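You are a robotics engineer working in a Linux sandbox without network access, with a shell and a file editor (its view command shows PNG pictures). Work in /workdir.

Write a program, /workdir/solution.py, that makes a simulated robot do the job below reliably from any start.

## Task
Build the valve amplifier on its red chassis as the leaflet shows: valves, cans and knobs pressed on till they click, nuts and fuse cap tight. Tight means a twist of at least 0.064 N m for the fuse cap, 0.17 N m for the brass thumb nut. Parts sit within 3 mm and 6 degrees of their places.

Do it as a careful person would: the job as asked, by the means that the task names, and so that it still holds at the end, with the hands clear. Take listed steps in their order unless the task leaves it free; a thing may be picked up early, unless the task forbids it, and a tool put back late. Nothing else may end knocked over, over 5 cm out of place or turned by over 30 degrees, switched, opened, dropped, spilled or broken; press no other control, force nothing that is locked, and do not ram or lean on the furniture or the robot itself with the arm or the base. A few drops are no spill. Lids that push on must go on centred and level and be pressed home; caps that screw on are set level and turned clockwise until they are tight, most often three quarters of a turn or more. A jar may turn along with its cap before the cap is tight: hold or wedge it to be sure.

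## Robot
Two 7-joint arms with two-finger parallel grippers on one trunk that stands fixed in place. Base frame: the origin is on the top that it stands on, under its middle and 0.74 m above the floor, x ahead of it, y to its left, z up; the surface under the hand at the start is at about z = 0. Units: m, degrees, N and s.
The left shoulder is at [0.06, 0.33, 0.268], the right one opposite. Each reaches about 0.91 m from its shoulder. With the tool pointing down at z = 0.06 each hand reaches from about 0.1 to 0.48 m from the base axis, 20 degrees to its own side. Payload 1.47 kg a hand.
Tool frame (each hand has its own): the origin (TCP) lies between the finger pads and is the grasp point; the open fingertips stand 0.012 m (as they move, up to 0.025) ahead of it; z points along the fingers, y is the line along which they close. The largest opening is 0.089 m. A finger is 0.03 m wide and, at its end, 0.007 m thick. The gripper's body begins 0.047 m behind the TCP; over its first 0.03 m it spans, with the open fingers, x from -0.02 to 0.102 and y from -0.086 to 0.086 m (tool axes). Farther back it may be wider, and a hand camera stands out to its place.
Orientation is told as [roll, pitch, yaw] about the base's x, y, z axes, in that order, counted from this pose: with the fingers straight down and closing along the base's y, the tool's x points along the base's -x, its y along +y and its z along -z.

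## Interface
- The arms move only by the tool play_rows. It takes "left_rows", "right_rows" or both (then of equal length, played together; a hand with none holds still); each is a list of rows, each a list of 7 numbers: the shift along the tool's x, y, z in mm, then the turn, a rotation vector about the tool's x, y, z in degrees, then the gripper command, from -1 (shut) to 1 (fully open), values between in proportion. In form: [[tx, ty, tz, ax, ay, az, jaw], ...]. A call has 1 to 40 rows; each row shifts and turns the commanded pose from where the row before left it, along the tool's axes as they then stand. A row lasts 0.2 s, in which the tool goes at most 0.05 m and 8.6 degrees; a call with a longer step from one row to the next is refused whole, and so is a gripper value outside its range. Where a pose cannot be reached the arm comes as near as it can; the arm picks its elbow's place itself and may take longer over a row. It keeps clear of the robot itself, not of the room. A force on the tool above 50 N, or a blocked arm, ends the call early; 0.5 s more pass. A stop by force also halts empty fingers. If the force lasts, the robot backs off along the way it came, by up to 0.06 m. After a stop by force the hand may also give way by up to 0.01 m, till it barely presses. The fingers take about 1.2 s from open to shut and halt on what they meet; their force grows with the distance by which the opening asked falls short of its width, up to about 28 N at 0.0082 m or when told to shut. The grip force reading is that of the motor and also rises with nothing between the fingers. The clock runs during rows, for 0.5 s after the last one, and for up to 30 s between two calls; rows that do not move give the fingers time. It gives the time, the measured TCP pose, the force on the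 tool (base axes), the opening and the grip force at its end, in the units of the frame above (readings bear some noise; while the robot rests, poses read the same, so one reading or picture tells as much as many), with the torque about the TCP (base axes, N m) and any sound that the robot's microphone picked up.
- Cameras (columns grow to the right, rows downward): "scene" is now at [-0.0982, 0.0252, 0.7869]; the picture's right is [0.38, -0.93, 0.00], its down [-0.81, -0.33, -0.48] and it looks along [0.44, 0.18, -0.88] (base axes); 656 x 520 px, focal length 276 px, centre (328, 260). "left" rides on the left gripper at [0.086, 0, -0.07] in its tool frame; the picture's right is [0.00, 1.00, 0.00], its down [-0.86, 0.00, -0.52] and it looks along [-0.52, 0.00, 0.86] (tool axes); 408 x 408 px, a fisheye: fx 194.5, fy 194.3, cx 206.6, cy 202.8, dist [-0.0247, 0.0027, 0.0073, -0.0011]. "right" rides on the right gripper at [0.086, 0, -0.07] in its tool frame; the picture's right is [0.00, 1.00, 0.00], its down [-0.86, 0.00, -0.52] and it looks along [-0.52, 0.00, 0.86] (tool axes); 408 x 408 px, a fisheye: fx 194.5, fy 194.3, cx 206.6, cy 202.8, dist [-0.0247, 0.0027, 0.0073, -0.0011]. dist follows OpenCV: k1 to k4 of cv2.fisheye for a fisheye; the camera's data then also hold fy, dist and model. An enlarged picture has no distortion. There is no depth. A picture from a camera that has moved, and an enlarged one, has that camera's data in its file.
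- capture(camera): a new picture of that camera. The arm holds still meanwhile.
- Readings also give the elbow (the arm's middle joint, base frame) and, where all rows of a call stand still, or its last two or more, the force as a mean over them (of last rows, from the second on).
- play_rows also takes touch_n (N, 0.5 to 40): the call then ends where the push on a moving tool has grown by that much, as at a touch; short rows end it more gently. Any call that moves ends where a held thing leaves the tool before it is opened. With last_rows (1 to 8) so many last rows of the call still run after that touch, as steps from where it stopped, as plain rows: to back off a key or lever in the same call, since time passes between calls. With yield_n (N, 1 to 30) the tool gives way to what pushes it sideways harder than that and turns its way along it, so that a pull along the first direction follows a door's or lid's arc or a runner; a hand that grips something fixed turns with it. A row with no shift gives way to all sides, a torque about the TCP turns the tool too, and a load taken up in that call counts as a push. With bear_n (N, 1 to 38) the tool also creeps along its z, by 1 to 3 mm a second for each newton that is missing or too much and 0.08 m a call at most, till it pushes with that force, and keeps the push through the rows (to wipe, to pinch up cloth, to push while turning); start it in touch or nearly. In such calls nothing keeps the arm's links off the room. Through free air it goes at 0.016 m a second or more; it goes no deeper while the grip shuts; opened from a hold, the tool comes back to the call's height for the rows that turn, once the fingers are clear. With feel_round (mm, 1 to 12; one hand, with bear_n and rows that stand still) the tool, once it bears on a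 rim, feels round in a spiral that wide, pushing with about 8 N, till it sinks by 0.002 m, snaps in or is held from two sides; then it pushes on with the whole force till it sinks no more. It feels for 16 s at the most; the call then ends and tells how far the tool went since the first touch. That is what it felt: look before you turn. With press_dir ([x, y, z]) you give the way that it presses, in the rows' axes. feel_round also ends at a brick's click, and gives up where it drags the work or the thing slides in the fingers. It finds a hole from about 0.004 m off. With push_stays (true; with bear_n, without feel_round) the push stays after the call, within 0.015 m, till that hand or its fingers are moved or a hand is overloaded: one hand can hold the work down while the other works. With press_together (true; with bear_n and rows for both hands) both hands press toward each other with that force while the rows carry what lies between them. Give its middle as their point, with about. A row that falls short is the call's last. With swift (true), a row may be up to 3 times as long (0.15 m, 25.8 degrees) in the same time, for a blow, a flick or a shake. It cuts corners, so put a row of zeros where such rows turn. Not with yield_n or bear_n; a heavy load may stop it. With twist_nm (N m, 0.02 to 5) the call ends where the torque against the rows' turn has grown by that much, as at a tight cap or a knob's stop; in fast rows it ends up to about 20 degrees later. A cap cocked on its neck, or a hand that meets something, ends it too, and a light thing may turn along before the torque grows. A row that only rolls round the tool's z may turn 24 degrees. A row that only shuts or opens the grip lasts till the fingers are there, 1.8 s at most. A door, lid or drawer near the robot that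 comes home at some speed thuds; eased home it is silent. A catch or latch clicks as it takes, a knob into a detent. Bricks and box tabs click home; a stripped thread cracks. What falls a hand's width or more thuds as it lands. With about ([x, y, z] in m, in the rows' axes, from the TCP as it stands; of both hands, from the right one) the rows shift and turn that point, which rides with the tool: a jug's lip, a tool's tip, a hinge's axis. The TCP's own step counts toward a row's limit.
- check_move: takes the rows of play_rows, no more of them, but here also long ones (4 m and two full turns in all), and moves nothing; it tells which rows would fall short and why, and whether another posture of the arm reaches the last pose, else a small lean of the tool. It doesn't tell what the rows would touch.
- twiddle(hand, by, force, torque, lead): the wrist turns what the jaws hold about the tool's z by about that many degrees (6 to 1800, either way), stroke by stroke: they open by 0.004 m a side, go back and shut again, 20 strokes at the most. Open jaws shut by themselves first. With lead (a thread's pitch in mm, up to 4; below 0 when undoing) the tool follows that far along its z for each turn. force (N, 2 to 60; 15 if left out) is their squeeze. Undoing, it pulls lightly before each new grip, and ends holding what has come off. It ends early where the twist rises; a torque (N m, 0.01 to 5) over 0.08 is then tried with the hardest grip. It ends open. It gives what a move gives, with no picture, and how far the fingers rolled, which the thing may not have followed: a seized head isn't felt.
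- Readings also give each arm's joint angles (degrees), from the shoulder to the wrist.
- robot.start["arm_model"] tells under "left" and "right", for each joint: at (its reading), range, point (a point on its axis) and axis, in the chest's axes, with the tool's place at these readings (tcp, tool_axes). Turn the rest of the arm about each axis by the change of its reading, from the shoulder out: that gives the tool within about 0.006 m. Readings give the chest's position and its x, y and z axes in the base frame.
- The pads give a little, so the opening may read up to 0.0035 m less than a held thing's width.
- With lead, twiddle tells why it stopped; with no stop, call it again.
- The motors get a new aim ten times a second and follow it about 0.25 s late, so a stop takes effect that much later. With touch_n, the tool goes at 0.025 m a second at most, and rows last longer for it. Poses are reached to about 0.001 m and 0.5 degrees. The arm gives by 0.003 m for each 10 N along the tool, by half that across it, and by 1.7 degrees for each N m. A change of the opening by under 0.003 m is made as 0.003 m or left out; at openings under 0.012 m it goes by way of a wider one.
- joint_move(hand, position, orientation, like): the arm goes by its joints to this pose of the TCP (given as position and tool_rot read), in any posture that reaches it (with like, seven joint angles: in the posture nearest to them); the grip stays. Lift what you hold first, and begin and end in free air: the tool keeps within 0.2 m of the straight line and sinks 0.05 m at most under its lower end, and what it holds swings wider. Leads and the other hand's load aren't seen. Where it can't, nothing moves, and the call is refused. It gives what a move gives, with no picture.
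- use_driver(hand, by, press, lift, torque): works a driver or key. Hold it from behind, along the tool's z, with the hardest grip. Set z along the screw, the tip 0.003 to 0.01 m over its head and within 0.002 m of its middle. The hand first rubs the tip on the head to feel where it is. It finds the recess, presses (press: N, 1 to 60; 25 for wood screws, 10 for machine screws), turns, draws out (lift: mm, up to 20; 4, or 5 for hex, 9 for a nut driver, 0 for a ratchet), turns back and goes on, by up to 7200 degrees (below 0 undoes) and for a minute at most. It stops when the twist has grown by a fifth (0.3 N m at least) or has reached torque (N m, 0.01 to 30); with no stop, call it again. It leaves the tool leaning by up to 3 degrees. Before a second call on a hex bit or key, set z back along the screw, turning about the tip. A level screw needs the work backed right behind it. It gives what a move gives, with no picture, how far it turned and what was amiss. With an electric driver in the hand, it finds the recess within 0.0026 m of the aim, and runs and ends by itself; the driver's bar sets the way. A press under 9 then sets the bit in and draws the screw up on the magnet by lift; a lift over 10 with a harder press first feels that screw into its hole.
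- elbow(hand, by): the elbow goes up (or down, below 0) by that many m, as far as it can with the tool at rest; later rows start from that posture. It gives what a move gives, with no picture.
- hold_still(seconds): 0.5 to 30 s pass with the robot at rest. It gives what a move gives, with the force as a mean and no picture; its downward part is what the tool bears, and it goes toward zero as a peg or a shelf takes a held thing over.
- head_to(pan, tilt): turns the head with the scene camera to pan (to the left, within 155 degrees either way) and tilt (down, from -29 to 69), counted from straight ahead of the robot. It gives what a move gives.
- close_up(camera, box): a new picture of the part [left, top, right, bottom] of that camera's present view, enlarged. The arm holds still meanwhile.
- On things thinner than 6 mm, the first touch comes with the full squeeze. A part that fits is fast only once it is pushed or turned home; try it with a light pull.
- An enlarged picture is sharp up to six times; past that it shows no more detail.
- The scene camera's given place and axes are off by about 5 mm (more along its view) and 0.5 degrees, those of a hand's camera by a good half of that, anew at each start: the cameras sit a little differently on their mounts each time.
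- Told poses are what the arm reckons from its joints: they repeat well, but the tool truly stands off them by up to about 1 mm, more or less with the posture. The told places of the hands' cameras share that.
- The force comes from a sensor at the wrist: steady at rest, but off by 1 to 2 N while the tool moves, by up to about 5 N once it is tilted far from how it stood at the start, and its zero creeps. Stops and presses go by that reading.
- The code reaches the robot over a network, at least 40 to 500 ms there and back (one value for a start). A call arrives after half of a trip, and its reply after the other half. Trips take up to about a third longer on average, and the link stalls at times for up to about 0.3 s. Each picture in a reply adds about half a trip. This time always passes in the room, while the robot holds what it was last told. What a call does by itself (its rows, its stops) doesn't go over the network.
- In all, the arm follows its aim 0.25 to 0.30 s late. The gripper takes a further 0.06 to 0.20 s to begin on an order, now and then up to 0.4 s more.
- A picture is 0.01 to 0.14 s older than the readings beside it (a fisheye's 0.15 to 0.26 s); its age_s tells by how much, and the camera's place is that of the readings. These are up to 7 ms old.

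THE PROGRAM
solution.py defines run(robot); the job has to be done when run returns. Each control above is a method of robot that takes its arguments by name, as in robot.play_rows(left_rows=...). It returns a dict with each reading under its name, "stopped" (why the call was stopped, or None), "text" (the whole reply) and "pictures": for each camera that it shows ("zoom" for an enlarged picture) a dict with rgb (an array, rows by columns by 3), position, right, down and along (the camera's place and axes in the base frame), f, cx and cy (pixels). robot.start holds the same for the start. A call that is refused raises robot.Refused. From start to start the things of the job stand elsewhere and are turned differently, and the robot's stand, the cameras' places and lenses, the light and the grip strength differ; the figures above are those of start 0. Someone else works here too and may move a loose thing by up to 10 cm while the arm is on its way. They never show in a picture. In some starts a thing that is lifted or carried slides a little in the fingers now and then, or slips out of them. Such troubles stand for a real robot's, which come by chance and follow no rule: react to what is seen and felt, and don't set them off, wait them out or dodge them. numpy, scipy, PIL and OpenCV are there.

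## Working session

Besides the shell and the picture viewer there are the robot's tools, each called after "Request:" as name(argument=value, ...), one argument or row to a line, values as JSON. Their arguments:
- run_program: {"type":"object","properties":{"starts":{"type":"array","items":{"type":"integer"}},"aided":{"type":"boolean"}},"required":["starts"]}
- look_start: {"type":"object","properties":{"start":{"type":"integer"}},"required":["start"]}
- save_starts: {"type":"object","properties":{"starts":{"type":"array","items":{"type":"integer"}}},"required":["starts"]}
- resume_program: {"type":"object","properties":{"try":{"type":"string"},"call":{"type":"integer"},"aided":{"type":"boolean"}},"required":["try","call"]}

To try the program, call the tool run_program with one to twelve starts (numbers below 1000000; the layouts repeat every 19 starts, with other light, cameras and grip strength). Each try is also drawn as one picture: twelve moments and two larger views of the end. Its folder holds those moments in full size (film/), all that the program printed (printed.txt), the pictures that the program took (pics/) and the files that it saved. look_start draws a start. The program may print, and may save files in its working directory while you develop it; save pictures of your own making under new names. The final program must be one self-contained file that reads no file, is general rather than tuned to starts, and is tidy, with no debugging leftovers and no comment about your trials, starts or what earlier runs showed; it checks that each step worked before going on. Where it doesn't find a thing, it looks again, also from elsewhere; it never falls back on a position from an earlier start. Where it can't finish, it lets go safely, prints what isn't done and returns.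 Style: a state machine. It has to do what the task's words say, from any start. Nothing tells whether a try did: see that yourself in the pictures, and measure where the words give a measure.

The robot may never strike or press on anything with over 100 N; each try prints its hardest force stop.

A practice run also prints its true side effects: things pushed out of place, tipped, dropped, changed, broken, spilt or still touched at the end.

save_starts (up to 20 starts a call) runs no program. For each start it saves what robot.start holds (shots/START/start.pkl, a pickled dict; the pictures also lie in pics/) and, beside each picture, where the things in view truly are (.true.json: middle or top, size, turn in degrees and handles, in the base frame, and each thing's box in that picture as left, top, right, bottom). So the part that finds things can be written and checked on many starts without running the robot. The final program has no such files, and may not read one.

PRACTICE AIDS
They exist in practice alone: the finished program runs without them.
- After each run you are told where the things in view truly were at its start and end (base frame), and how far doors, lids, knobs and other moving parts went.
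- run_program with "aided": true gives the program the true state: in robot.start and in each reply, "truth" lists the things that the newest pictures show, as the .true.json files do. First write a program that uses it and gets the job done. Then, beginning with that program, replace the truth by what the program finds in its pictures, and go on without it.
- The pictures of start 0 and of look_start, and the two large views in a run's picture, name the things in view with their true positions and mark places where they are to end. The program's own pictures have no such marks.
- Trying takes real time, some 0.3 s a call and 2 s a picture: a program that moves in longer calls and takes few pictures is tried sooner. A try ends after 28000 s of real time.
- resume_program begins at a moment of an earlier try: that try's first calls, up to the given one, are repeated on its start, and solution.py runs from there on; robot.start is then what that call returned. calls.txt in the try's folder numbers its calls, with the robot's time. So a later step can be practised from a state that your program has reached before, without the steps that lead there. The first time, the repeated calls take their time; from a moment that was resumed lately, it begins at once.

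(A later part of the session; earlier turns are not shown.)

```bash
cd /workdir/dev/src; cat 30_parts.py 35_vision.py
```

```text
# ---------------------------------------------------------------------------------------------- the parts

# ranges of lightness, yellowness and redness (see tones and likeness), counted from those of the wooden bench top
COLOURS = {"wood": ((-1.0, 9), (-0.15, 0.17), (-0.16, 0.09)), "mat": ((-2.6, -0.5), (-9, -0.46), (-0.3, 0.03)),
           "green": ((-9, 9), (-9, 0.0), (-9, -0.33)), "dark": ((-9, -1.05), (-0.54, 0.7), (-0.3, 0.14)),
           "steel": ((-1.1, 9), (-0.47, -0.15), (-0.1, 0.1)), "cream": ((-0.7, 9), (-0.38, -0.1), (-0.12, 0.04)),
           "brown": ((-1.3, 9), (-0.3, 9), (0.1, 0.33)), "brass": ((-9, 9), (0.14, 9), (-9, -0.07)),
           "red": ((-9, 9), (-9, 9), (0.25, 9))}
COLOUR_RANGES = np.array(list(COLOURS.values()), np.float32)
BOARD = 0.009   # the height of the boards that the parts are laid out on


def spread_over(weights, count):
    """Indices of that many samples, spread evenly by weight."""
    sums = np.cumsum(weights, dtype=float)
    return np.searchsorted(sums, (np.arange(count) + 0.5) / count * sums[-1])


@dataclass(frozen=True, eq=False)
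class Round:
    """A kind of round part. Its profile runs from the middle of its foot to the middle of its top, each corner as
    (radius in mm, height in mm, colour of the face that ends there, whether the corner shows as a line)."""
    name: str
    colour: str
    profile: tuple
    rests: tuple   # the tilts at which it may come to rest
    sure: float    # the agreement with the pictures from which it counts as found
    doubt: float = 0.0   # how much more it takes if it seems to stand on end, as then it looks like many a thing

    @cached_property
    def corners(self):
        corners = np.array([(0, 0)] + [corner[:2] for corner in self.profile]) * MM
        return corners - [0, corners[:, 1].max() / 2]

    @cached_property
    def radius(self):
        return self.corners[:, 0].max()

    @cached_property
    def length(self):
        return 2 * self.corners[:, 1].max()

    def radius_at(self, z):
        return np.interp(z, self.corners[:, 1] + 1e-7 * np.arange(len(self.corners)), self.corners[:, 0], -1, -1)

    def underside(self, axes):
        """For each axis, the lowest points of the profile's corners and the two flanks, counted from the centre."""
        down = unit(axes * axes[:, 2:] - UP)[:, None]
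        flank = self.radius * np.cross(down, axes[:, None])
        return np.hstack([self.corners[:, :1] * down + self.corners[:, 1:] * axes[:, None], flank, -flank])

    def solids(self, centre, axis):
        return [rod(centre + low * axis, centre + high * axis, max(a, b))
                for (a, low), (b, high) in itertools.pairwise(self.corners) if high - low > MM]

    def struck(self, points, direction):
        """Whether rays from the points pass through it."""
        path = points[:, None] + np.arange(0.5 * MM, self.length + self.radius, 0.7 * MM)[:, None] * direction
        return (np.hypot(path[..., 0], path[..., 1]) < self.radius_at(path[..., 2]) - 0.25 * MM).any(1)

    def aspect(self, slant):
        """Even samples of the lines and faces that show to an eye in the x-z plane, at the slant from the axis:
        points on the lines, the ways across them, which of them are outline, points on faces, their colours."""
        eye = rotation([0, slant, 0]) @ UP
        ring = heading(np.arange(1.0, 360, 2))
        steps = np.diff(self.corners, axis=0)
        normals = [n * ring - m * UP for m, n in unit(steps)]
        lines, faces = [], []
        for k, (_, _, colour, sharp) in enumerate(self.profile):
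            radius, z = np.linspace(*self.corners[k:k + 2], 2 * int(np.linalg.norm(steps[k]) / MM) + 3)[1::2].T
            length = np.linalg.norm(steps[k]) / len(z)
            points = radius[:, None, None] * ring + z[:, None, None] * UP
            facing = normals[k] @ eye
            if colour:
                area = radius[:, None] * length * np.maximum(facing, 0)
                faces.append(np.c_[area.ravel(), points.reshape(-1, 3), np.full(area.size, list(COLOURS).index(colour))])
            for j in np.flatnonzero((facing * np.roll(facing, 1) < 0)):
                tangent = unit(steps[k, 0] * ring[j] + steps[k, 1] * UP) * length
                lines.append(np.c_[points[:, j], np.tile([*tangent, *normals[k][j]], (len(z), 1))])
            if k + 1 < len(steps):
                beyond, (radius, z) = normals[k + 1] @ eye, self.corners[k + 1]
                shows = (facing * beyond < 0) | (bool(sharp) & (np.maximum(facing, beyond) > 0))
                lines.append(np.c_[radius * ring + z * UP, np.cross(UP, ring) * radius * np.radians(2),
                                   normals[k] + normals[k + 1]][shows])
        points, tangents, outward = np.split(np.vstack(lines), 3, 1)
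        across = np.cross(tangents, eye)
        chosen = spread_over(np.linalg.norm(across, axis=1) * ~self.struck(points, eye), 72)
        points, across = points[chosen], unit(across[chosen] * np.sum(across * outward, 1)[chosen, None])
        outline = ~self.struck(points + MM * across - self.radius * eye, eye) & ~self.struck(points + MM * across, -eye)
        faces = np.vstack(faces)
        faces = faces[spread_over(faces[:, 0], 401)]
        faces = faces[spread_over(~self.struck(faces[:, 1:4], eye), 48)]
        return np.float32(points), np.float32(across), outline, np.float32(faces[:, 1:4]), faces[:, 4].astype(int)

    @cached_property
    def aspects(self):
        return [np.array(column) for column in zip(*(self.aspect(slant) for slant in np.arange(2, 181, 4)))]

    def showing(self, axes, toward):
        """For each pose, its own axes and its aspect to an eye in the given direction."""
        slant = (angle_between(axes, toward) / 4.001).astype(int)
        return frame(axes, toward + 1e-6), [column[slant] for column in self.aspects]


@dataclass(frozen=True, eq=False)
class Plate:
    """A kind of flat thing, with its axis along its x. All in mm, and counted from its centre."""
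    name: str
    colour: str
    size: tuple
    rim: float           # the width of its wooden rim
    holes: tuple = ()    # x, y, radius
    stands: tuple = ()   # x, y, radius, top
    blocks: tuple = ()   # x, y, length, width, top
    sure: float = 1.3
    doubt: float = 0.0

    @property
    def length(self):
        return self.size[0] * MM

    @property
    def radius(self):
        return self.size[1] * MM / 2

    def underside(self, axes):
        return np.linspace(-0.4, 0.4, 5)[:, None] * self.length * axes[:, None] - self.size[2] * MM / 2 * UP

    def axes(self, axis):
        return frame(UP - axis * axis[..., 2:], axis)

    def solids(self, centre, axis):
        axes = self.axes(axis)
        return ([Solid(centre, axes, np.array(self.size) * MM / 2)]
                + [rod(centre + axes @ [x, y, 0] * MM, centre + axes @ [x, y, top] * MM, radius * MM)
                   for x, y, radius, top in self.stands]
                + [Solid(centre + axes @ [x, y, top / 2] * MM, axes, np.array([*size, top]) * MM / 2)
                   for x, y, *size, top in self.blocks])

    @cached_property
    def aspect(self):
        half = np.array(self.size) / 2 - [self.rim, self.rim, 0]
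        sides, ring = heading(np.arange(4) * 90.0), heading(np.arange(0, 360, 30.0))
        lines = [[*((side + along * np.cross(UP, side) + UP) * half), *side, 1] for side in sides
                 for along in np.linspace(-0.9, 0.9, int(np.abs(np.cross(UP, side)) @ half / 5) + 4)]
        lines += [[*(radius * way + [x, y, top]), *way, 0] for way in ring
                  for x, y, radius, top in self.stands + tuple((*hole, half[2]) for hole in self.holes)]
        faces = [[x * half[0], y * half[1], half[2], list(COLOURS).index(self.colour)]
                 for x in np.linspace(-0.95, 0.95, 12) for y in (-0.8, -0.6, 0.6, 0.8)]
        faces += [[*(0.8 * radius * way + [x, y, top]), list(COLOURS).index("wood")]
                  for x, y, radius, top in self.stands for way in ring]
        lines, faces = np.float32(lines), np.float32(faces)
        return lines[:, :3] * MM, lines[:, 3:6], lines[:, 6] > 0, faces[:, :3] * MM, faces[:, 3].astype(int)

    def showing(self, axes, toward):
        return self.axes(axes), self.aspect


def valve(name, base, radius, length):
    """A valve with a base that is 1.2 mm wider all round than its glass."""
    pins = (9.5, 0, "steel", 0), (9.5, 11.5, "steel", 0)
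    foot = (radius, 11.5, base, 1), (radius, 28.5, base, 1), (radius - 1.2, 28.5, base, 0)
    glass = (radius - 1.2, length - 13.5, "dark", 0), (radius - 4, length - 6.5, "dark", 0), (0, length, "dark", 0)
    return Round(name, "dark", pins + foot + glass, (90, 0), 0.78, 0.15)


RECTIFIER = valve("rectifier", "brown", 14.7, 71)
POWER_VALVE = valve("power valve", "dark", 15.6, 83)
SMALL_VALVE = Round("small valve", "dark", ((6, 0, "steel", 0), (6, 7, "steel", 0), (10.3, 7, "dark", 1), (10.3, 44, "dark", 0),
                                            (7.5, 50, "dark", 0), (0, 56, "dark", 0)), (90, 0), 0.88, 0.5)
CAN = Round("screening can", "steel", ((12.5, 0, None, 1), (14.2, 0, None, 1), (14.2, 63, "steel", 1), (5.5, 63, None, 1),
                                       (0, 63, None, 0)), (90, 0, 180), 1.15, 0.15)
CAP = Round("fuse cap", "dark", ((7, 0, "dark", 1), (11, 0, "dark", 1), (11, 12, "dark", 0), (11.5, 12.5, "dark", 0),
                                 (11.5, 32, "dark", 1), (0, 32, "dark", 0)), (90, 0, 180), 1.3)
KNOB = Round("knob", "cream", ((3.3, 0, "dark", 1), (11.5, 0, "cream", 1), (11.5, 12, "cream", 0), (10.3, 19, "cream", 1),
                               (8.3, 19, "cream", 1), (0, 19, "steel", 0)), (0, 30, 90, 180), 1.2)
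NUT = Round("thumb nut", "brass", ((3, 0, "dark", 1), (6, 0, "brass", 1), (6, 4, "brass", 0), (12, 4, "brass", 1),
                                   (12, 14, "brass", 1), (3, 14, "brass", 1), (0, 14, "dark", 0)), (0, 25, 50, 90, 180), 1.2)
FUSE = Round("fuse", "steel", ((3.1, 0, "steel", 1), (3.1, 6, "steel", 1), (3.1, 26, None, 1), (3.1, 32, "steel", 1),
                               (0, 32, "steel", 0)), (90, 0), 0.8)
GUARD = Plate("valve guard", "steel", (260, 38, 6), 0,
              holes=(*((27 * k, 0, 7.9) for k in range(-3, 4)), (-118, 0, 3.5), (118, 0, 3.5)))
VALVE_BOARD = Plate("valve board", "mat", (216, 260, 9), 5, blocks=((75, -84, 50, 8, 12.5), (75, 84, 50, 8, 12.5)),
                    stands=((-70, 80, 11, 17.5), (5, 80, 17.3, 17.5), (5, 0, 17.3, 17.5), (5, -80, 17.3, 17.5)))
CAN_BOARD = Plate("can board", "mat", (216, 206, 9), 5, stands=((0, 0, 13.7, 16.5), (0, -75, 13.7, 16.5)))
LEAD_BOARD = Plate("lead board", "steel", (248, 248, 9), 5, blocks=((0, 0, 200, 200, 12),), sure=1.0)
BOARDS = (VALVE_BOARD, CAN_BOARD, LEAD_BOARD)


@dataclass(eq=False)
class Part:
    kind: Round | Plate
    centre: np.ndarray
    axis: np.ndarray   # from its foot to its top
    score: float = 0.0

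    def solids(self):
        return self.kind.solids(self.centre, self.axis)

    def skin(self, step=0.005):
        return np.vstack([solid.surface(step) for solid in self.solids()])

    def distance(self, points):
        return np.min([solid.distance(points) for solid in self.solids()], 0)
# ---------------------------------------------------------------------------------------------- seeing

RANDOM = np.random.default_rng(0)


def tones(colours):
    """Brightness, yellowness, and redness beside the run from blue to yellow, all as logarithms."""
    red, green, blue = np.moveaxis(np.log(colours + 4), -1, 0)
    return np.stack([green, green - blue, red - green - 0.55 * (green - blue)], -1)


def likeness(values, colour):
    """From 0 to 1, how well tones fit a colour, given by its name or by its numbers in the table.
    Yellow counts as light, so that wood in shadow does not pass for a dark part."""
    values = values + values[..., 1:2] * np.float32([1.5, 0, 0])
    ranges = COLOUR_RANGES[list(COLOURS).index(colour) if isinstance(colour, str) else colour]
    inside = np.minimum(values - ranges[..., 0], ranges[..., 1] - values) * np.float32([3, 10, 14])
    return np.clip(np.minimum(np.minimum(inside[..., 0], inside[..., 1]), inside[..., 2]) + 0.5, 0, 1)


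class View:
    """Pictures taken from one place, laid together on a square of a plane (by default a level one)."""

    def __init__(self, pictures, camera, middle, half, step, axes=np.eye(3)):
        self.eye, self.step, self.axes = true_place(pictures[0], camera.error)[0], step, axes
        self.corner = middle - axes @ [half, half, 0]
        span = step * np.arange(2 * half / step)
        points = lattice(span, span, 0.0) @ axes.T + self.corner
        colours, depth = np.zeros(points.shape, np.float32), np.full(points.shape[:2], -np.inf)
        for picture in pictures:
            new, inside = resample(picture, camera.error, points)
            both = (inside > 0) & (depth > 0)
            if both.sum() > 500:
                new *= colours[both].sum() / new[both].sum()
            colours[inside > depth] = new[inside > depth]
            depth = np.maximum(depth, inside)
        self.colours = colours
        self.seen = (depth > 1).astype(np.uint8)
        self.levels = {}
        self.wood = self.wood_tones(camera.wood)

    def wood_tones(self, usual):
        """The tones of the bench top in this light, judged from what shows of it and of the mats."""
        values = tones(blurred(self.colours, 2))[::4, ::4][self.seen[::4, ::4] > 0]
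        values = np.vstack([values, values + [0.25, 0.56, 0.08]])
        values = values[(np.abs(values - usual) < [0.6, 0.13, 0.08]).all(1)]
        return np.float32(np.median(np.vstack([values, np.tile(usual, (300, 1))]), 0))

    def pixels(self, points):
        """Where points show, as (column, row)."""
        eye = np.float32((self.eye - self.corner) @ self.axes / self.step)
        rays = (np.float32(points) - np.float32(self.eye)) @ np.float32(self.axes)
        scale = eye[2] / np.maximum(-rays[..., 2], np.float32(0.005))
        return np.stack([rays[..., k] * scale + eye[k] for k in (1, 0)], -1)

    def hide(self, points):
        """Marks what lies behind the hull of the points as not seen."""
        points = points[(self.eye - points) @ self.axes[:, 2] > 0.005]
        if len(points):
            cv2.fillConvexPoly(self.seen, cv2.convexHull(np.clip(self.pixels(points), -2e4, 2e4).astype(np.int32)), 0)

    def shows(self, colour, points, blur):
        """From -1 to 1, how well the colour fits at each of a lattice of points; nought where they are not seen."""
        pixels = self.pixels(points)
        return (2 * likeness(sampled(self.at_level(blur)[0], pixels), colour) - 1) * sampled(self.seen, pixels)

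    def line_field(self):
        """The strength and doubled direction of the edges, each counted against those round it."""
        values = tones(blurred(self.colours, max(0.8, 0.4 * MM / self.step)))
        du, dv = (cv2.Sobel(values, -1, *order, scale=MM / self.step / 8) * np.float32([1, 2, 2]) for order in ((1, 0), (0, 1)))
        uu, uv, vv = (du * du).sum(-1), (du * dv).sum(-1), (dv * dv).sum(-1)
        scale = np.sqrt((uu + vv + 1e-6) * (blurred(uu + vv, 2.5 * MM / self.step) + 0.004))
        return np.stack([uu - vv, 2 * uv], -1) / scale[..., None]

    def at_level(self, blur):
        """The tones and the line field, softened."""
        if blur not in self.levels:
            sigma = blur / self.step
            self.levels[blur] = tones(blurred(self.colours, sigma)) - self.wood, blurred(self.line_field(), sigma)
        return self.levels[blur]


def sampled(image, pixels):
    return cv2.remap(image, pixels, None, cv2.INTER_LINEAR if image.dtype == np.float32 else cv2.INTER_NEAREST)


def agreement(kind, centres, axes, views, blur):
    """For each pose of the kind, how well its lines and colours show in the views."""
    sums, weights = np.zeros((2, 3, len(centres)))
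    for view in views:
        own, (points, across, outline, faces, colours) = kind.showing(axes, unit(view.eye - centres))
        points, beside, faces = (view.pixels(some @ np.float32(np.swapaxes(own, 1, 2)) + np.float32(centres[:, None]))
                                 for some in (points, points + (2 * MM + blur) * across, faces))
        values, lines = view.at_level(blur)
        (u, v), (even, odd) = np.moveaxis(beside - points, -1, 0), np.moveaxis(sampled(lines, points), -1, 0)
        for k, (value, weight) in enumerate((
                ((even * (u * u - v * v) + odd * 2 * u * v) / (u * u + v * v + 1e-6), sampled(view.seen, points)),
                (likeness(sampled(values, faces), colours), sampled(view.seen, faces)),
                (likeness(sampled(values, beside), kind.colour), sampled(view.seen, beside) * outline))):
            sums[k] += (value * weight).mean(1)
            weights[k] += weight.mean(1)
    return np.array([1, 1, -0.7]) @ (sums / (weights + 0.1)) * (weights[0] / len(views)) ** 0.35


def refine(kind, measure, centres, axes, blur, rounds):
    """Moves each pose uphill by trying others round it."""
    for k in range(rounds):
        size = 1.3 * blur * 0.5 ** (k / rounds)
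        shifts, turns = (np.concatenate([some, -some], 1) for some in RANDOM.normal(0, size, (2, len(centres), 24, 3)))
        tried_centres = centres[:, None] + shifts * [1, 1, 1.5]
        tried_axes = unit(axes[:, None] + turns * 2.5 / kind.length)
        scores = measure(tried_centres.reshape(-1, 3), tried_axes.reshape(-1, 3), blur).reshape(-1, 48)
        weights = np.maximum(np.argsort(np.argsort(scores), 1) - 41, 0)[..., None] / 21
        centres, axes = (tried_centres * weights).sum(1), unit((tried_axes * weights).sum(1))
    return centres, axes, measure(centres, axes, blur)


def distinct(centres, axes, scores, count, apart):
    """The best poses, no two of them alike."""
    scores, chosen = scores.copy(), []
    while len(chosen) < count and np.isfinite(scores.max()):
        chosen.append(best := scores.argmax())
        near = np.linalg.norm(centres - centres[best], axis=1) < apart
        scores[near & (axes @ axes[best] > 0.85)] = -np.inf
        scores[near] -= 0.1
    return centres[chosen], axes[chosen]


def square(middle, half, step, z):
    span = np.arange(-half, half, step)
    return lattice(middle[0] + span, middle[1] + span, z)


class Patch:
    """A square of the bench: views of it, and the heights of the things in it on which parts may rest."""

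    def __init__(self, views, middle, half, supports=(), barred=()):
        self.views, self.middle, self.half = views, middle * [1, 1, 0], half
        self.spots = square(middle, half + 0.05, 0.002, 0)
        self.relief = np.zeros(self.spots.shape[:2])
        for solid, top in [(solid, solid.centre[2] + solid.half[2]) for solid in supports] + [(solid, 1) for solid in barred]:
            self.relief = np.maximum(self.relief, top * (solid.distance(self.spots + solid.centre[2] * UP) < -0.003))

    def holds(self, part):
        return np.abs(part.centre - self.middle)[:2].max() < self.half

    def ground(self, points):
        cells = np.clip(np.rint((points - self.spots[0, 0]) / 0.002), 0, len(self.relief) - 1).astype(int)
        return self.relief[cells[..., 0], cells[..., 1]]

    def afloat(self, kind, centres, axes):
        """How far each pose is above what lies under it."""
        points = centres[:, None] + kind.underside(axes)
        return (points[..., 2] - self.ground(points)).min(1)

    def round_guesses(self, kind):
        """Poses of the kind strewn over the places where its colour stands out."""
        spots = square(self.middle, self.half, 0.002, 0.012)
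        spots[..., 2] += np.minimum(self.ground(spots), DECK * MM)
        seen = sum(sampled(view.seen, view.pixels(spots)) for view in self.views)
        shows = (seen + sum(view.shows(kind.colour, spots, 2 * MM) for view in self.views)) / np.maximum(2 * seen, 1)
        weight = np.clip(blurred(shows, 2) - np.maximum(blurred(shows, 12), 0.2), 0, 0.3) + 1e-6
        count = int(np.clip(100 * weight.sum(), 3000, 20000))
        centres = spots.reshape(-1, 3)[spread_over(weight.ravel(), count)] + RANDOM.normal(0, 2 * MM, (count, 3))
        tilts = np.radians(RANDOM.choice([*kind.rests, kind.rests[0]], count))[:, None]
        axes = heading(RANDOM.uniform(0, 360, count)) * np.sin(tilts) + UP * np.cos(tilts)
        return centres - self.afloat(kind, centres, axes)[:, None] * UP, axes

    def rectangles(self, colour, length, width, z):
        """For each heading the place where such a rectangle is best filled with the colour; the best first."""
        spots = square(self.middle, self.half + 0.1, 0.004, z)
        shows = np.float32(sum(view.shows(colour, spots, 2 * MM) for view in self.views))
        offsets, found = square([0, 0], 0.182, 0.004, 0), []
        for yaw in np.arange(0, 180, 2.0):
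            inside = (np.abs(offsets @ rotation(yaw * UP)) < [length / 2, width / 2, 1]).all(-1)
            match = cv2.filter2D(shows, -1, np.float32(inside / inside.sum()), borderType=cv2.BORDER_CONSTANT)
            found += [(match.max(), spots.reshape(-1, 3)[match.argmax()], yaw + turn) for turn in (0, 180)]
        return sorted(found, key=lambda option: -option[0])

    def plate_guesses(self, kind):
        length, width = (np.array(kind.size[:2]) - 2 * kind.rim) * MM
        _, centres, yaws = zip(*self.rectangles(kind.colour, length, width, 0.018 if kind is GUARD else BOARD / 2))
        return np.array(centres), heading(np.array(yaws))

    def candidates(self, kind, expected=()):
        """The likeliest poses of the kind, with those to which the expected parts lead; the best first."""
        def measure(centres, axes, blur):
            afloat = self.afloat(kind, centres, axes)
            toll = np.maximum(afloat - 0.003, 0) / 0.04 + np.maximum(-afloat - 0.001, 0) / 0.012
            toll += kind.doubt * np.clip(4 * np.abs(axes[:, 2]) - 1.2, 0, 1)
            return agreement(kind, centres, axes, self.views, blur) - toll

        centres, axes = self.round_guesses(kind) if isinstance(kind, Round) else self.plate_guesses(kind)
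        scores = np.concatenate([measure(centres[k:k + 1000], axes[k:k + 1000], 2 * MM) for k in range(0, len(axes), 1000)])
        count = 10 if isinstance(kind, Round) and self.half > 0.1 else 3
        centres, axes = distinct(centres, axes, scores, 3 * count, 0.012)
        centres, axes = distinct(*refine(kind, measure, centres, axes, 2 * MM, 6), count, 0.008)
        centres = np.vstack([centres, centres, *(part.centre for part in expected)])
        axes = np.vstack([axes, -axes, *(part.axis for part in expected)])
        centres, axes = distinct(*refine(kind, measure, centres, axes, MM, 10), count + 2 + len(expected), 0.005)
        found = [Part(kind, *pose) for pose in zip(*refine(kind, measure, centres, axes, 0.5 * MM, 8))]
        return sorted(found, key=lambda part: -part.score)

    def cloth(self):
        """A box round the green cloth, as far as it shows; or None."""
        spots = square(self.middle, self.half, 0.003, 0.015)
        green = np.uint8(sum(view.shows("green", spots, 2 * MM) for view in self.views) > 0.5)
        labels = cv2.connectedComponents(cv2.morphologyEx(green, cv2.MORPH_OPEN, disc(2)))[1]
        sizes = np.bincount(labels.ravel(), labels.ravel() > 0)
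        if sizes.max() < 150:
            return None
        (x, y), size, yaw = cv2.minAreaRect(np.float32(spots[labels == sizes.argmax()][:, :2]))
        return box([x, y, 0.015], [*np.subtract(size, 0.015), 0.03], yaw)


def find_leaflet(view):
    """The leaflet as a solid that leans back from its foot, a 42 cm line between wood and paper; or None."""
    along, depth = grid(np.linspace(-0.205, 0.205, 28), [0.004, 0.01])
    ends, back = grid([-1, 1], [0.004, 0.008, 0.012, 0.016])
    paper = np.r_[np.c_[depth, along], np.c_[back, 0.204 * ends]] @ np.eye(2, 3)
    wood = np.r_[np.c_[-depth, along], np.c_[back, 0.218 * ends]] @ np.eye(2, 3)
    x, y = grid(np.arange(0.36, 0.62, 0.003), np.arange(0.05, 0.35, 0.006))
    feet, best = np.c_[x, y, 0 * x], (0.3, None, None)
    for yaw in np.arange(-20, 21.0):
        inner, outer = (feet[:, None] + some @ rotation(yaw * UP).T for some in (paper, wood))
        scores = (view.shows("wood", outer, MM) + view.shows("cream", inner, MM) - view.shows("wood", inner, MM)).mean(1) / 3
        best = max(best, (scores.max(), feet[scores.argmax()], yaw), key=lambda option: option[0])
    if best[1] is None:
        return None
    axes = rotation(best[2] * UP) @ rotation([0, 24, 0])
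    return Solid(best[1] + axes @ [0.05, 0, 0.14], axes, np.array([0.05, 0.215, 0.165]))
```

```bash
cd /workdir/dev/src; cat 40_bench.py 50_motion.py 55_eyes.py
```

```text
# ---------------------------------------------------------------------------------------------- the job

@dataclass(frozen=True, eq=False)
class Step:
    """One part to be fitted. Heights are those of the part's centre, in mm."""
    name: str
    kind: Round | Plate
    site: tuple         # on the chassis
    entry: float        # the greatest height at which the part can meet something
    seat: float         # its height when it is home, or for a screwed part when its thread starts
    push: float         # N
    clicks: bool = False
    twist: float = 0.0  # N m, with a margin over what counts as tight


LEAFLET = (Step("rectifier", RECTIFIER, (0, 55.5), 92, 82, 28, clicks=True),
           Step("first power valve", POWER_VALVE, (24.5, -5), 98, 88, 28, clicks=True),
           Step("second power valve", POWER_VALVE, (78, -5), 98, 88, 28, clicks=True),
           Step("first small valve", SMALL_VALVE, (-80, -5), 85, 77, 28, clicks=True),
           Step("second small valve", SMALL_VALVE, (-35, -5), 85, 77, 28, clicks=True),
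           Step("first can", CAN, (-80, -5), 137, 80, 28, clicks=True),
           Step("second can", CAN, (-35, -5), 137, 80, 28, clicks=True),
           Step("guard", GUARD, (0, -5), 156, 138, 6),
           Step("first nut", NUT, POSTS[0], 160, 154, 8, twist=0.25),
           Step("second nut", NUT, POSTS[1], 160, 154, 8, twist=0.25),
           Step("fuse", FUSE, (90, -58), 74, 61, 8),
           Step("fuse cap", CAP, (90, -58), 93, 69, 8, twist=0.1),
           *(Step(f"{name} knob", KNOB, site, 70, 58, 32, clicks=True) for name, site in zip(("gain", "tone", "volume"), DIALS)))

BACK_WALL = box([0.75, 0, 0.5], [0.3, 3, 1])


class Bench:
    """What is known to stand on the bench."""

    def __init__(self, arms):
        self.columns = [rod([0, 0, 0], [0, 0, 0.04], 0.06), rod([0, 0, 0], [-0.03, 0, 0.7], 0.055),
                        *(arm.column() for arm in arms)]
        self.chassis = self.leaflet = self.cloth = None
        self.boards = {}
        self.loose = []
        self.mistaken = []   # parts that a close look did not bear out
        self.fitted = []     # the steps whose parts stand in their places

    def seated(self, step):
        axis = heading(self.chassis.yaw) if step.kind is GUARD else UP
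        return Part(step.kind, self.chassis.at([*step.site, step.seat]), axis)

    def needed(self, kind):
        return sum(step.kind is kind for step in LEAFLET if step not in self.fitted)

    def tall_solids(self):
        """The robot's columns, the leaflet and the amplifier; room for them all over if they are yet to be found."""
        solids = [*self.columns, self.leaflet or box([0.6, 0.19, 0.135], [0.28, 0.5, 0.27])]
        if self.chassis is None:
            return solids + [box([0.3, 0.2, 0.08], [0.4, 0.7, 0.16])]
        return solids + self.chassis.solids() + [solid for step in self.fitted for solid in self.seated(step).solids()]

    def solids(self, but=None):
        things = [*self.boards.values(), *(part for part in self.loose if part is not but)]
        return [BACK_WALL, *self.tall_solids(), *(solid for thing in things for solid in thing.solids()),
                *filter(None, [self.cloth])]

    def in_stands(self, kind):
        """The places on the boards in which a part of the kind may have been left standing."""
        board, stands, foot = {FUSE: (VALVE_BOARD, slice(0, 1), 0.009), RECTIFIER: (VALVE_BOARD, slice(1, 4), 0.011),
                               POWER_VALVE: (VALVE_BOARD, slice(1, 4), 0.011),
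                               SMALL_VALVE: (CAN_BOARD, slice(0, 2), 0.013)}.get(kind, (None, None, None))
        if board not in self.boards:
            return []
        return [Part(kind, stand.centre * [1, 1, 0] + (foot + kind.length / 2) * UP, UP)
                for stand in self.boards[board].solids()[1:][stands]]

    def note_boards(self, patch):
        self.cloth = patch.cloth() or self.cloth
        for kind in BOARDS:
            board = patch.candidates(kind)[0]
            if board.score > kind.sure:
                self.boards[kind] = Part(kind, board.centre * [1, 1, 0] + BOARD / 2 * UP, heading(bearing(board.axis)))

    def on_deck(self, point):
        return self.chassis.solids()[0].distance(point * [1, 1, 0] + 0.02 * UP) < 0

    def patch(self, views, middle, half, on_deck=False):
        body, *fixtures = self.chassis.solids()
        if on_deck:
            return Patch(views, middle, half, [body], fixtures[:2] + self.columns)
        boards = [solid for board in self.boards.values() for solid in board.solids() if solid.half[1] > 0.05]
        return Patch(views, middle, half, boards, [body] + self.columns)

    def note_parts(self, patch, kinds):
        """Replaces what is known of these kinds in a patch of the bench by what it shows."""
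        found = []
        for kind in kinds:
            expected = [part for part in self.loose + self.in_stands(kind) if part.kind is kind and patch.holds(part)]
            found += patch.candidates(kind, expected)
        found = [part for part in found if not any(part.kind is other.kind and overlap(part, other) for other in self.mistaken)]
        kept = [part for part in self.loose if not (part.kind in kinds and patch.holds(part))]
        self.loose = []
        for part in sorted(found + kept, key=lambda part: part.kind.sure - part.score):
            alike = sum(other.kind is part.kind and other not in kept for other in self.loose)
            if (part.score > part.kind.sure and (part in kept or alike < self.needed(part.kind))
                    and not any(overlap(part, other) for other in self.loose)):
                self.loose.append(part)

    def note_again(self, part, found):
        """Replaces a part by the best of those that a close look found near it, and gives that; or None."""
        self.loose = [other for other in self.loose if other is not part]
        for seen in found:
            if seen.score > seen.kind.sure and (overlap(seen, part) or not any(overlap(seen, other) for other in self.loose)):
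                self.loose.append(seen)
                return seen
        self.mistaken.append(part)
        return None


def overlap(a, b):
    """Whether two parts take up the same room, so that they cannot both be there."""
    def core(part):
        return part.centre + np.linspace(-0.4, 0.4, 9)[:, None] * part.kind.length * part.axis

    return min(a.distance(core(b)).min(), b.distance(core(a)).min()) < 0.002
# ---------------------------------------------------------------------------------------------- getting about

NO_POINTS = np.zeros((0, 3))


def stacked(poses):
    return np.array([p for p, _ in poses]), np.array([R for _, R in poses])


def lifted(pose, by):
    return pose[0] + by * UP, pose[1]


class Mover:
    """Takes the hands from place to place, clear of everything that is known to stand on the bench."""

    def __init__(self, rig, bench):
        self.rig, self.bench = rig, bench
        self.load = {hand: NO_POINTS for hand in OTHER}   # the skin of what each hand holds, in tool axes

    def park_pose(self, hand):
        direction, distance, height = PARK[hand]
        return self.rig.arms[hand].foot + distance * heading(direction) + height * UP, pointing_down(direction)

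    def parked(self, hand):
        return np.linalg.norm(self.rig.pose(hand)[0] - self.park_pose(hand)[0]) < 0.02

    def obstacles(self, hand, but=None):
        """What stands on the bench, and the other arm as it stands when it is parked."""
        other = OTHER[hand]
        arm = self.rig.arms[other]
        q = self.rig.joints(other) if self.parked(other) else arm.solve(*stacked([self.park_pose(other)]))[0][0]
        return self.bench.solids(but) + arm.links(q)

    def skin(self, hand):
        return np.vstack([hand_points(max(self.rig.jaws[hand], self.rig.opening(hand))), self.load[hand]])

    def sweep(self, hand, start, end):
        """Poses from one to another by way of evenly turning joints, which keeps within the joints' limits."""
        arm = self.rig.arms[hand]
        q, ease = arm.solve(*stacked([start, end]))
        if ease.min() < -20:
            return None
        for count in range(1, 80):
            share = np.linspace(0, 1, count + 1)
            p, R = arm.forward(q[0] + share[:, None] * (q[1] - q[0]))[:2]
            p[:, 2] = np.maximum(p[:, 2], np.interp(share, [0, 1], p[[0, -1], 2]))
            turns = np.linalg.norm(rotation_vector(R[1:] @ np.swapaxes(R[:-1], 1, 2)), axis=1)
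            if np.linalg.norm(np.diff(p, axis=0), axis=1).max() < 0.075 and turns.max() < 20:
                return [*zip(p[1:-1], R[1:-1]), end]
        return None

    def raised(self, hand, pose, points, height):
        """The pose lifted until all the points are above the height, and drawn in as far as reach demands."""
        p, R = pose
        arm = self.rig.arms[hand]
        lift = max(0.0, height - placed(points, p, R)[:, 2].min())
        options = p + lift * UP + np.linspace(0, lift, 8)[:, None] * unit((arm.foot - p) * [1, 1, 0])
        ease = arm.solve(options, np.tile(R, (8, 1, 1)))[1]
        return options[np.argmax(ease > 0)], R

    def route(self, hand, goal, first=(), then=()):
        """A clear way to the goal (up, across and down, as low as the things on the bench allow), or None.
        First and then give straight legs to go before and after it, which the caller answers for."""
        start = first[-1] if first else self.rig.pose(hand)
        points, solids = self.skin(hand), self.bench.solids()
        at_ends = room(points, *stacked([start, goal]), solids).min() - 0.002
        for height in (0.07, 0.12, 0.175, 0.22, 0.29):
            high_start, high_goal = self.raised(hand, start, points, height), self.raised(hand, goal, points, height)
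            across = self.sweep(hand, high_start, high_goal)
            if across is None:
                continue
            level = [pose for a, b in itertools.pairwise([high_start, *across]) for pose in line(a, b, 0.02, 7)]
            upright = line(start, high_start, 0.015, 8) + line(high_goal, goal, 0.015, 8)
            if (room(points, *stacked(level), solids).min() >= (0.012 if height < 0.175 else min(0.012, at_ends))
                    and room(points, *stacked(upright), solids).min() >= min(0.003, at_ends)):
                up = legs(start, [high_start], 0.05) if high_start[0][2] > start[0][2] else []
                down = [high_goal] + line(high_goal, goal, 0.05, 8) if high_goal[0][2] > goal[0][2] else []
                return legs(self.rig.pose(hand), first) + up + across + down + [goal] + legs(goal, then)
        return None

    def drive(self, paths):
        stopped = self.rig.follow(paths, swift=True)
        for hand, path in paths.items():
            p, R = self.rig.pose(hand)
            if stopped or np.linalg.norm(p - path[-1][0]) > 0.008 or np.abs(R - path[-1][1]).max() > 0.06:
                raise Setback(f"the {hand} hand did not get there: {stopped or 'out of reach'}")

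    def parking(self, hand):
        """The way to the parking place as {hand: path}; nothing if the hand is there already."""
        if self.parked(hand):
            return {}
        path = self.route(hand, self.park_pose(hand))
        if path is None:
            raise Setback(f"no clear way to park the {hand} hand")
        return {hand: path}

    def go(self, hand, goal, first=(), then=(), later=()):
        """Takes a hand to its goal and the other one out of its way, if the arm can also do the later legs."""
        path = self.route(hand, goal, first, then)
        if path is None:
            return False
        whole, aside = {hand: path + legs(path[-1], later)}, self.parking(OTHER[hand])
        if aside and not self.rig.reaches(whole | aside):
            self.drive(aside)
            aside = {}
        if not aside and not self.rig.reaches(whole):
            return False
        self.drive({hand: path} | aside)
        return True

    def look_at(self, hand, marks, azimuth, slant, distance, facing=None):
        """Points the hand down where its camera sees the marks from about this side, slant and distance."""
        arm, camera = self.rig.arms[hand], self.rig.cameras[hand]
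        facing = bearing(self.rig.pose(hand)[1][:, 0]) if facing is None else facing
        swing, steep, far, turn = grid(np.arange(-60, 61, 20.0), [1, 0.6, 0.2], [1, 1.25, 1.6], np.arange(-180, 180, 20.0))
        slants = np.radians(slant * steep)[:, None]
        eyes = marks.mean(0) + distance * far[:, None] * (np.sin(slants) * heading(azimuth + swing) + np.cos(slants) * UP)
        R = pointing_down(facing + turn)
        p = eyes - R @ camera.place
        points, solids, rays = self.skin(hand), self.obstacles(hand), unit((marks - eyes[:, None]) @ R)
        behind_hand = cKDTree(unit(points - camera.place)).query(rays)[0] < 0.05
        lost = (behind_hand | (angle_between(rays, camera.axes[:, 2]) > 56)).mean(1)
        cost = (np.abs(swing) / 50 + 2 * (1 - steep) + 2 * (far - 1) + np.abs(turn) / 200 + 4 * lost
                + shortfall(arm.solve(p, R)[1]))

        def hindrance(rows):
            sight = np.linspace(marks, eyes[rows, None], 40, axis=2)[:, :, 3:]
            blocked = gaps(sight.reshape(-1, 37, 3), solids, 0.001).reshape(len(rows), -1) < 0
            return 4 * blocked.mean(1) + np.where(room(points, p[rows], R[rows], solids, 0.03) > 0.02, 0, np.inf)

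        if not any(self.go(hand, (p[i], R[i])) for i, _ in itertools.islice(best_of(cost, p, R, hindrance), 12)):
            raise Setback("found nowhere to look from")


def room(points, p, R, solids, limit=0.015):
    """For each pose, how much room the bench top and the solids leave round the points (tool axes)."""
    points = placed(points, p, R)
    return np.minimum(gaps(points, solids, limit), points[..., 2].min(1))


def best_of(cost, p, R, extra_cost, patience=3000):
    """Yields (index, total cost) of poses, best first. The extra cost, slow to work out, is only asked for
    where it can matter. A caller who asks for more did not like the last pose, so its likes are put back."""
    total, known = cost.astype(float), np.zeros(len(cost), bool)
    while len(total) and np.isfinite(total.min()):
        best = total.argmin()
        if known[best]:
            yield best, total[best]
            total += 0.7 * ((np.linalg.norm(p - p[best], axis=1) < 0.05) & (np.abs(R - R[best]).max((1, 2)) < 0.3))
            total[best] = np.inf
        elif known.sum() > patience:
            total[~known] = np.inf
        else:
            rows = np.argsort(np.where(known, np.inf, total))[:60]
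            rows = rows[~known[rows] & np.isfinite(total[rows])]
            total[rows] += extra_cost(rows)
            known[rows] = True


def legs(start, poses, step=0.03):
    """Straight, unhurried legs through the poses, with a halt at the end of each."""
    return [pose for a, b in itertools.pairwise([start, *poses]) for pose in line(a, b, step, 8) + [b]]


def shortfall(ease):
    """The cost of working near the limits of the joints."""
    return np.where(ease < 1, np.inf, np.maximum(0, 1 - ease / 12) ** 2)


# ---------------------------------------------------------------------------------------------- looking round

SIDES = (np.array([0.25, -0.12, 0]), np.array([0.29, 0.5, 0]))
MIDDLE = np.array([0.28, 0.22, 0])
OUTSKIRTS = (np.array([0.25, -0.45, 0]), np.array([0.28, 0.8, 0]), np.array([0.1, 0.0, 0]))


def corners(middle, half):
    return middle + half * np.array([[-1, -1, 0], [-1, 1, 0], [1, -1, 0], [1, 1, 0]])


def nearer_hand(point):
    return "left" if point[1] > 0.17 else "right"


class Eyes:
    """Keeps the picture of the bench up to date by looking at it with the hand cameras."""

    def __init__(self, rig, bench, mover):
        self.rig, self.bench, self.mover = rig, bench, mover

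    def view(self, hand, middle, half, on_deck=False):
        """A view of a level square, less what the robot, the leaflet and the amplifier hide of it."""
        rig, bench = self.rig, self.bench
        tiles = corners(middle, half / 2) if half > 0.15 else [middle]
        pictures = [rig.photograph(hand, corners(tile, half / np.sqrt(len(tiles)) + 0.005)) for tile in tiles]
        view = View(pictures, rig.cameras[hand], middle, half, np.clip(half / 200, 0.0003, 0.0007))
        for points in (*np.split(finger_points(rig.opening(hand)), 2), BODY_POINTS[BODY_POINTS[:, 0] < 0.04]):
            view.hide(placed(points, *rig.pose(hand)))
        arms = rig.arms[hand].links(rig.joints(hand))[:2] + rig.arms[OTHER[hand]].links(rig.joints(OTHER[hand]))
        for solid in bench.tall_solids() + [replace(link, half=link.half * [0.8, 0.8, 1]) for link in arms]:
            points = solid.surface(0.02)
            view.hide(points if solid is bench.leaflet else points[points[:, 2] > (DECK + (1 if on_deck else -1)) * MM])
        return view

    def views(self, middle, half, azimuth, slant, distance, on_deck=False):
        """Two views of a level square from opposite sides."""
        hand, views = nearer_hand(middle), []
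        marks = np.vstack([middle, corners(middle, 0.6 * half)])
        if (self.rig.pose(hand)[0] - middle) @ heading(azimuth) < 0:
            azimuth += 180
        for side in (azimuth, azimuth + 180):
            self.mover.look_at(hand, marks, side, slant, distance, side if half > 0.15 else None)
            views.append(self.view(hand, middle, half, on_deck))
        if half > 0.15:
            self.rig.cameras[hand].wood = np.mean([view.wood for view in views], 0)
        return views

    def survey(self, middle, half, kinds, azimuth=0, on_deck=False):
        """Finds the parts of these kinds on a square of the bench, or of the chassis's deck."""
        views = self.views(middle, half, azimuth, 16 if half > 0.15 else 24, max(2 * half, 0.27), on_deck)
        if half > 0.15 and not on_deck:
            self.bench.note_boards(Patch(views, middle, half))
        self.bench.note_parts(self.bench.patch(views, middle, half, on_deck), kinds)

    def inspect(self, part):
        """A close look at both ends of a part. Gives the part as it is seen then, or None if it is not there."""
        half, on_deck = part.kind.length / 2 + 0.025, self.bench.on_deck(part.centre)
        across_arm = bearing(part.centre - self.rig.arms[nearer_hand(part.centre)].foot) + 90
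        azimuth = bearing(part.axis) if abs(part.axis[2]) < 0.8 and part.kind is not GUARD else across_arm
        views = self.views(part.centre, min(half, 0.15), azimuth, 28, max(0.22, 2 * half), on_deck)
        patch = self.bench.patch(views, part.centre, half, on_deck)
        return self.bench.note_again(part, patch.candidates(part.kind, [part]))

    def find_chassis(self):
        """Looks for the red chassis from high up, and for the leaflet behind it; its dials tell how it is turned."""
        rig, bench = self.rig, self.bench
        bench.chassis = None
        for middle, azimuth in itertools.product((MIDDLE, *SIDES), (180, 90)):
            hand = "left" if middle[1] > 0.3 else "right"
            self.mover.look_at(hand, corners(middle, 0.1), azimuth, 15, 0.475, azimuth)
            ahead = middle + [0.05, 0, 0]
            view = View([rig.photograph(hand, corners(ahead + 0.04 * UP, 0.21))], rig.cameras[hand], ahead, 0.36, 0.001)
            bench.leaflet = bench.leaflet or find_leaflet(view)
            if bench.leaflet:
                view.hide(bench.leaflet.surface(0.05))
            for _, (x, y, _), yaw in Patch([view], middle, 0.2).rectangles("red", 0.27, 0.17, DECK * MM)[:2]:
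                guess = Chassis(x, y, yaw)
                sighting = self.sighting(hand, guess, np.arange(-6, 7, 2))
                if len(sighting[2]) >= 2:
                    chassis, miss = fit_chassis(guess, [sighting], rig.cameras, False)
                    if miss < 0.002:
                        bench.chassis = chassis
                        return sighting
        raise Setback("the chassis was not found")

    def sighting(self, hand, chassis, turns=(0,)):
        picture = self.rig.photograph(hand, chassis.dial_strip())
        return hand, picture, find_dials(picture, self.rig.cameras[hand].error, chassis, turns)

    def dial_marks(self):
        return self.bench.chassis.at([(x, y + side, DECK) for x, y in DIALS for side in (-15, 15)])

    def calibrate(self, hand, sightings):
        """Sees the dials from three sides, which tells where the camera truly sits on the hand."""
        marks = self.dial_marks()
        outward = bearing(marks.mean(0) - self.rig.arms[hand].foot)
        for turn, slant, distance in ((-100, 5, 0.25), (0, 18, 0.33), (100, 5, 0.25)):
            self.mover.look_at(hand, marks, outward + turn, slant, distance, outward + turn)
            sightings.append(self.sighting(hand, self.bench.chassis))
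        if sum(len(dials) for _, _, dials in sightings[-3:]) < 6:
            raise Setback("the dials did not show")
        self.bench.chassis, miss = fit_chassis(self.bench.chassis, sightings, self.rig.cameras, True)
        if miss > 0.003:
            raise Setback("the chassis was moved while it was being measured")

    def check_chassis(self, hand):
        """Takes a new look at the dials, as the chassis stands loose."""
        bench = self.bench
        for _ in range(2):
            self.mover.look_at(hand, self.dial_marks(), bench.chassis.yaw - 90, 12, 0.26)
            sighting = self.sighting(hand, bench.chassis, (0, -2, 2))
            if len(sighting[2]) >= 2:
                seen, miss = fit_chassis(bench.chassis, [sighting], self.rig.cameras, False)
                if miss < 0.001:
                    bench.chassis = bench.chassis.updated(seen)
                    return
            self.find_chassis()
        raise Setback("the dials did not show")

    def check_hold(self, hand, hold):
        """How the part lies in the fingers now, as the hand's own camera sees it."""
        p, R = self.rig.pose(hand)
        part = hold.part(p, R)
        self.rig.photograph(hand, np.vstack([part.skin() + way * 0.012 for way in (R[:, 0], -R[:, 0], R[:, 2], -R[:, 2])]))
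        return hold
```

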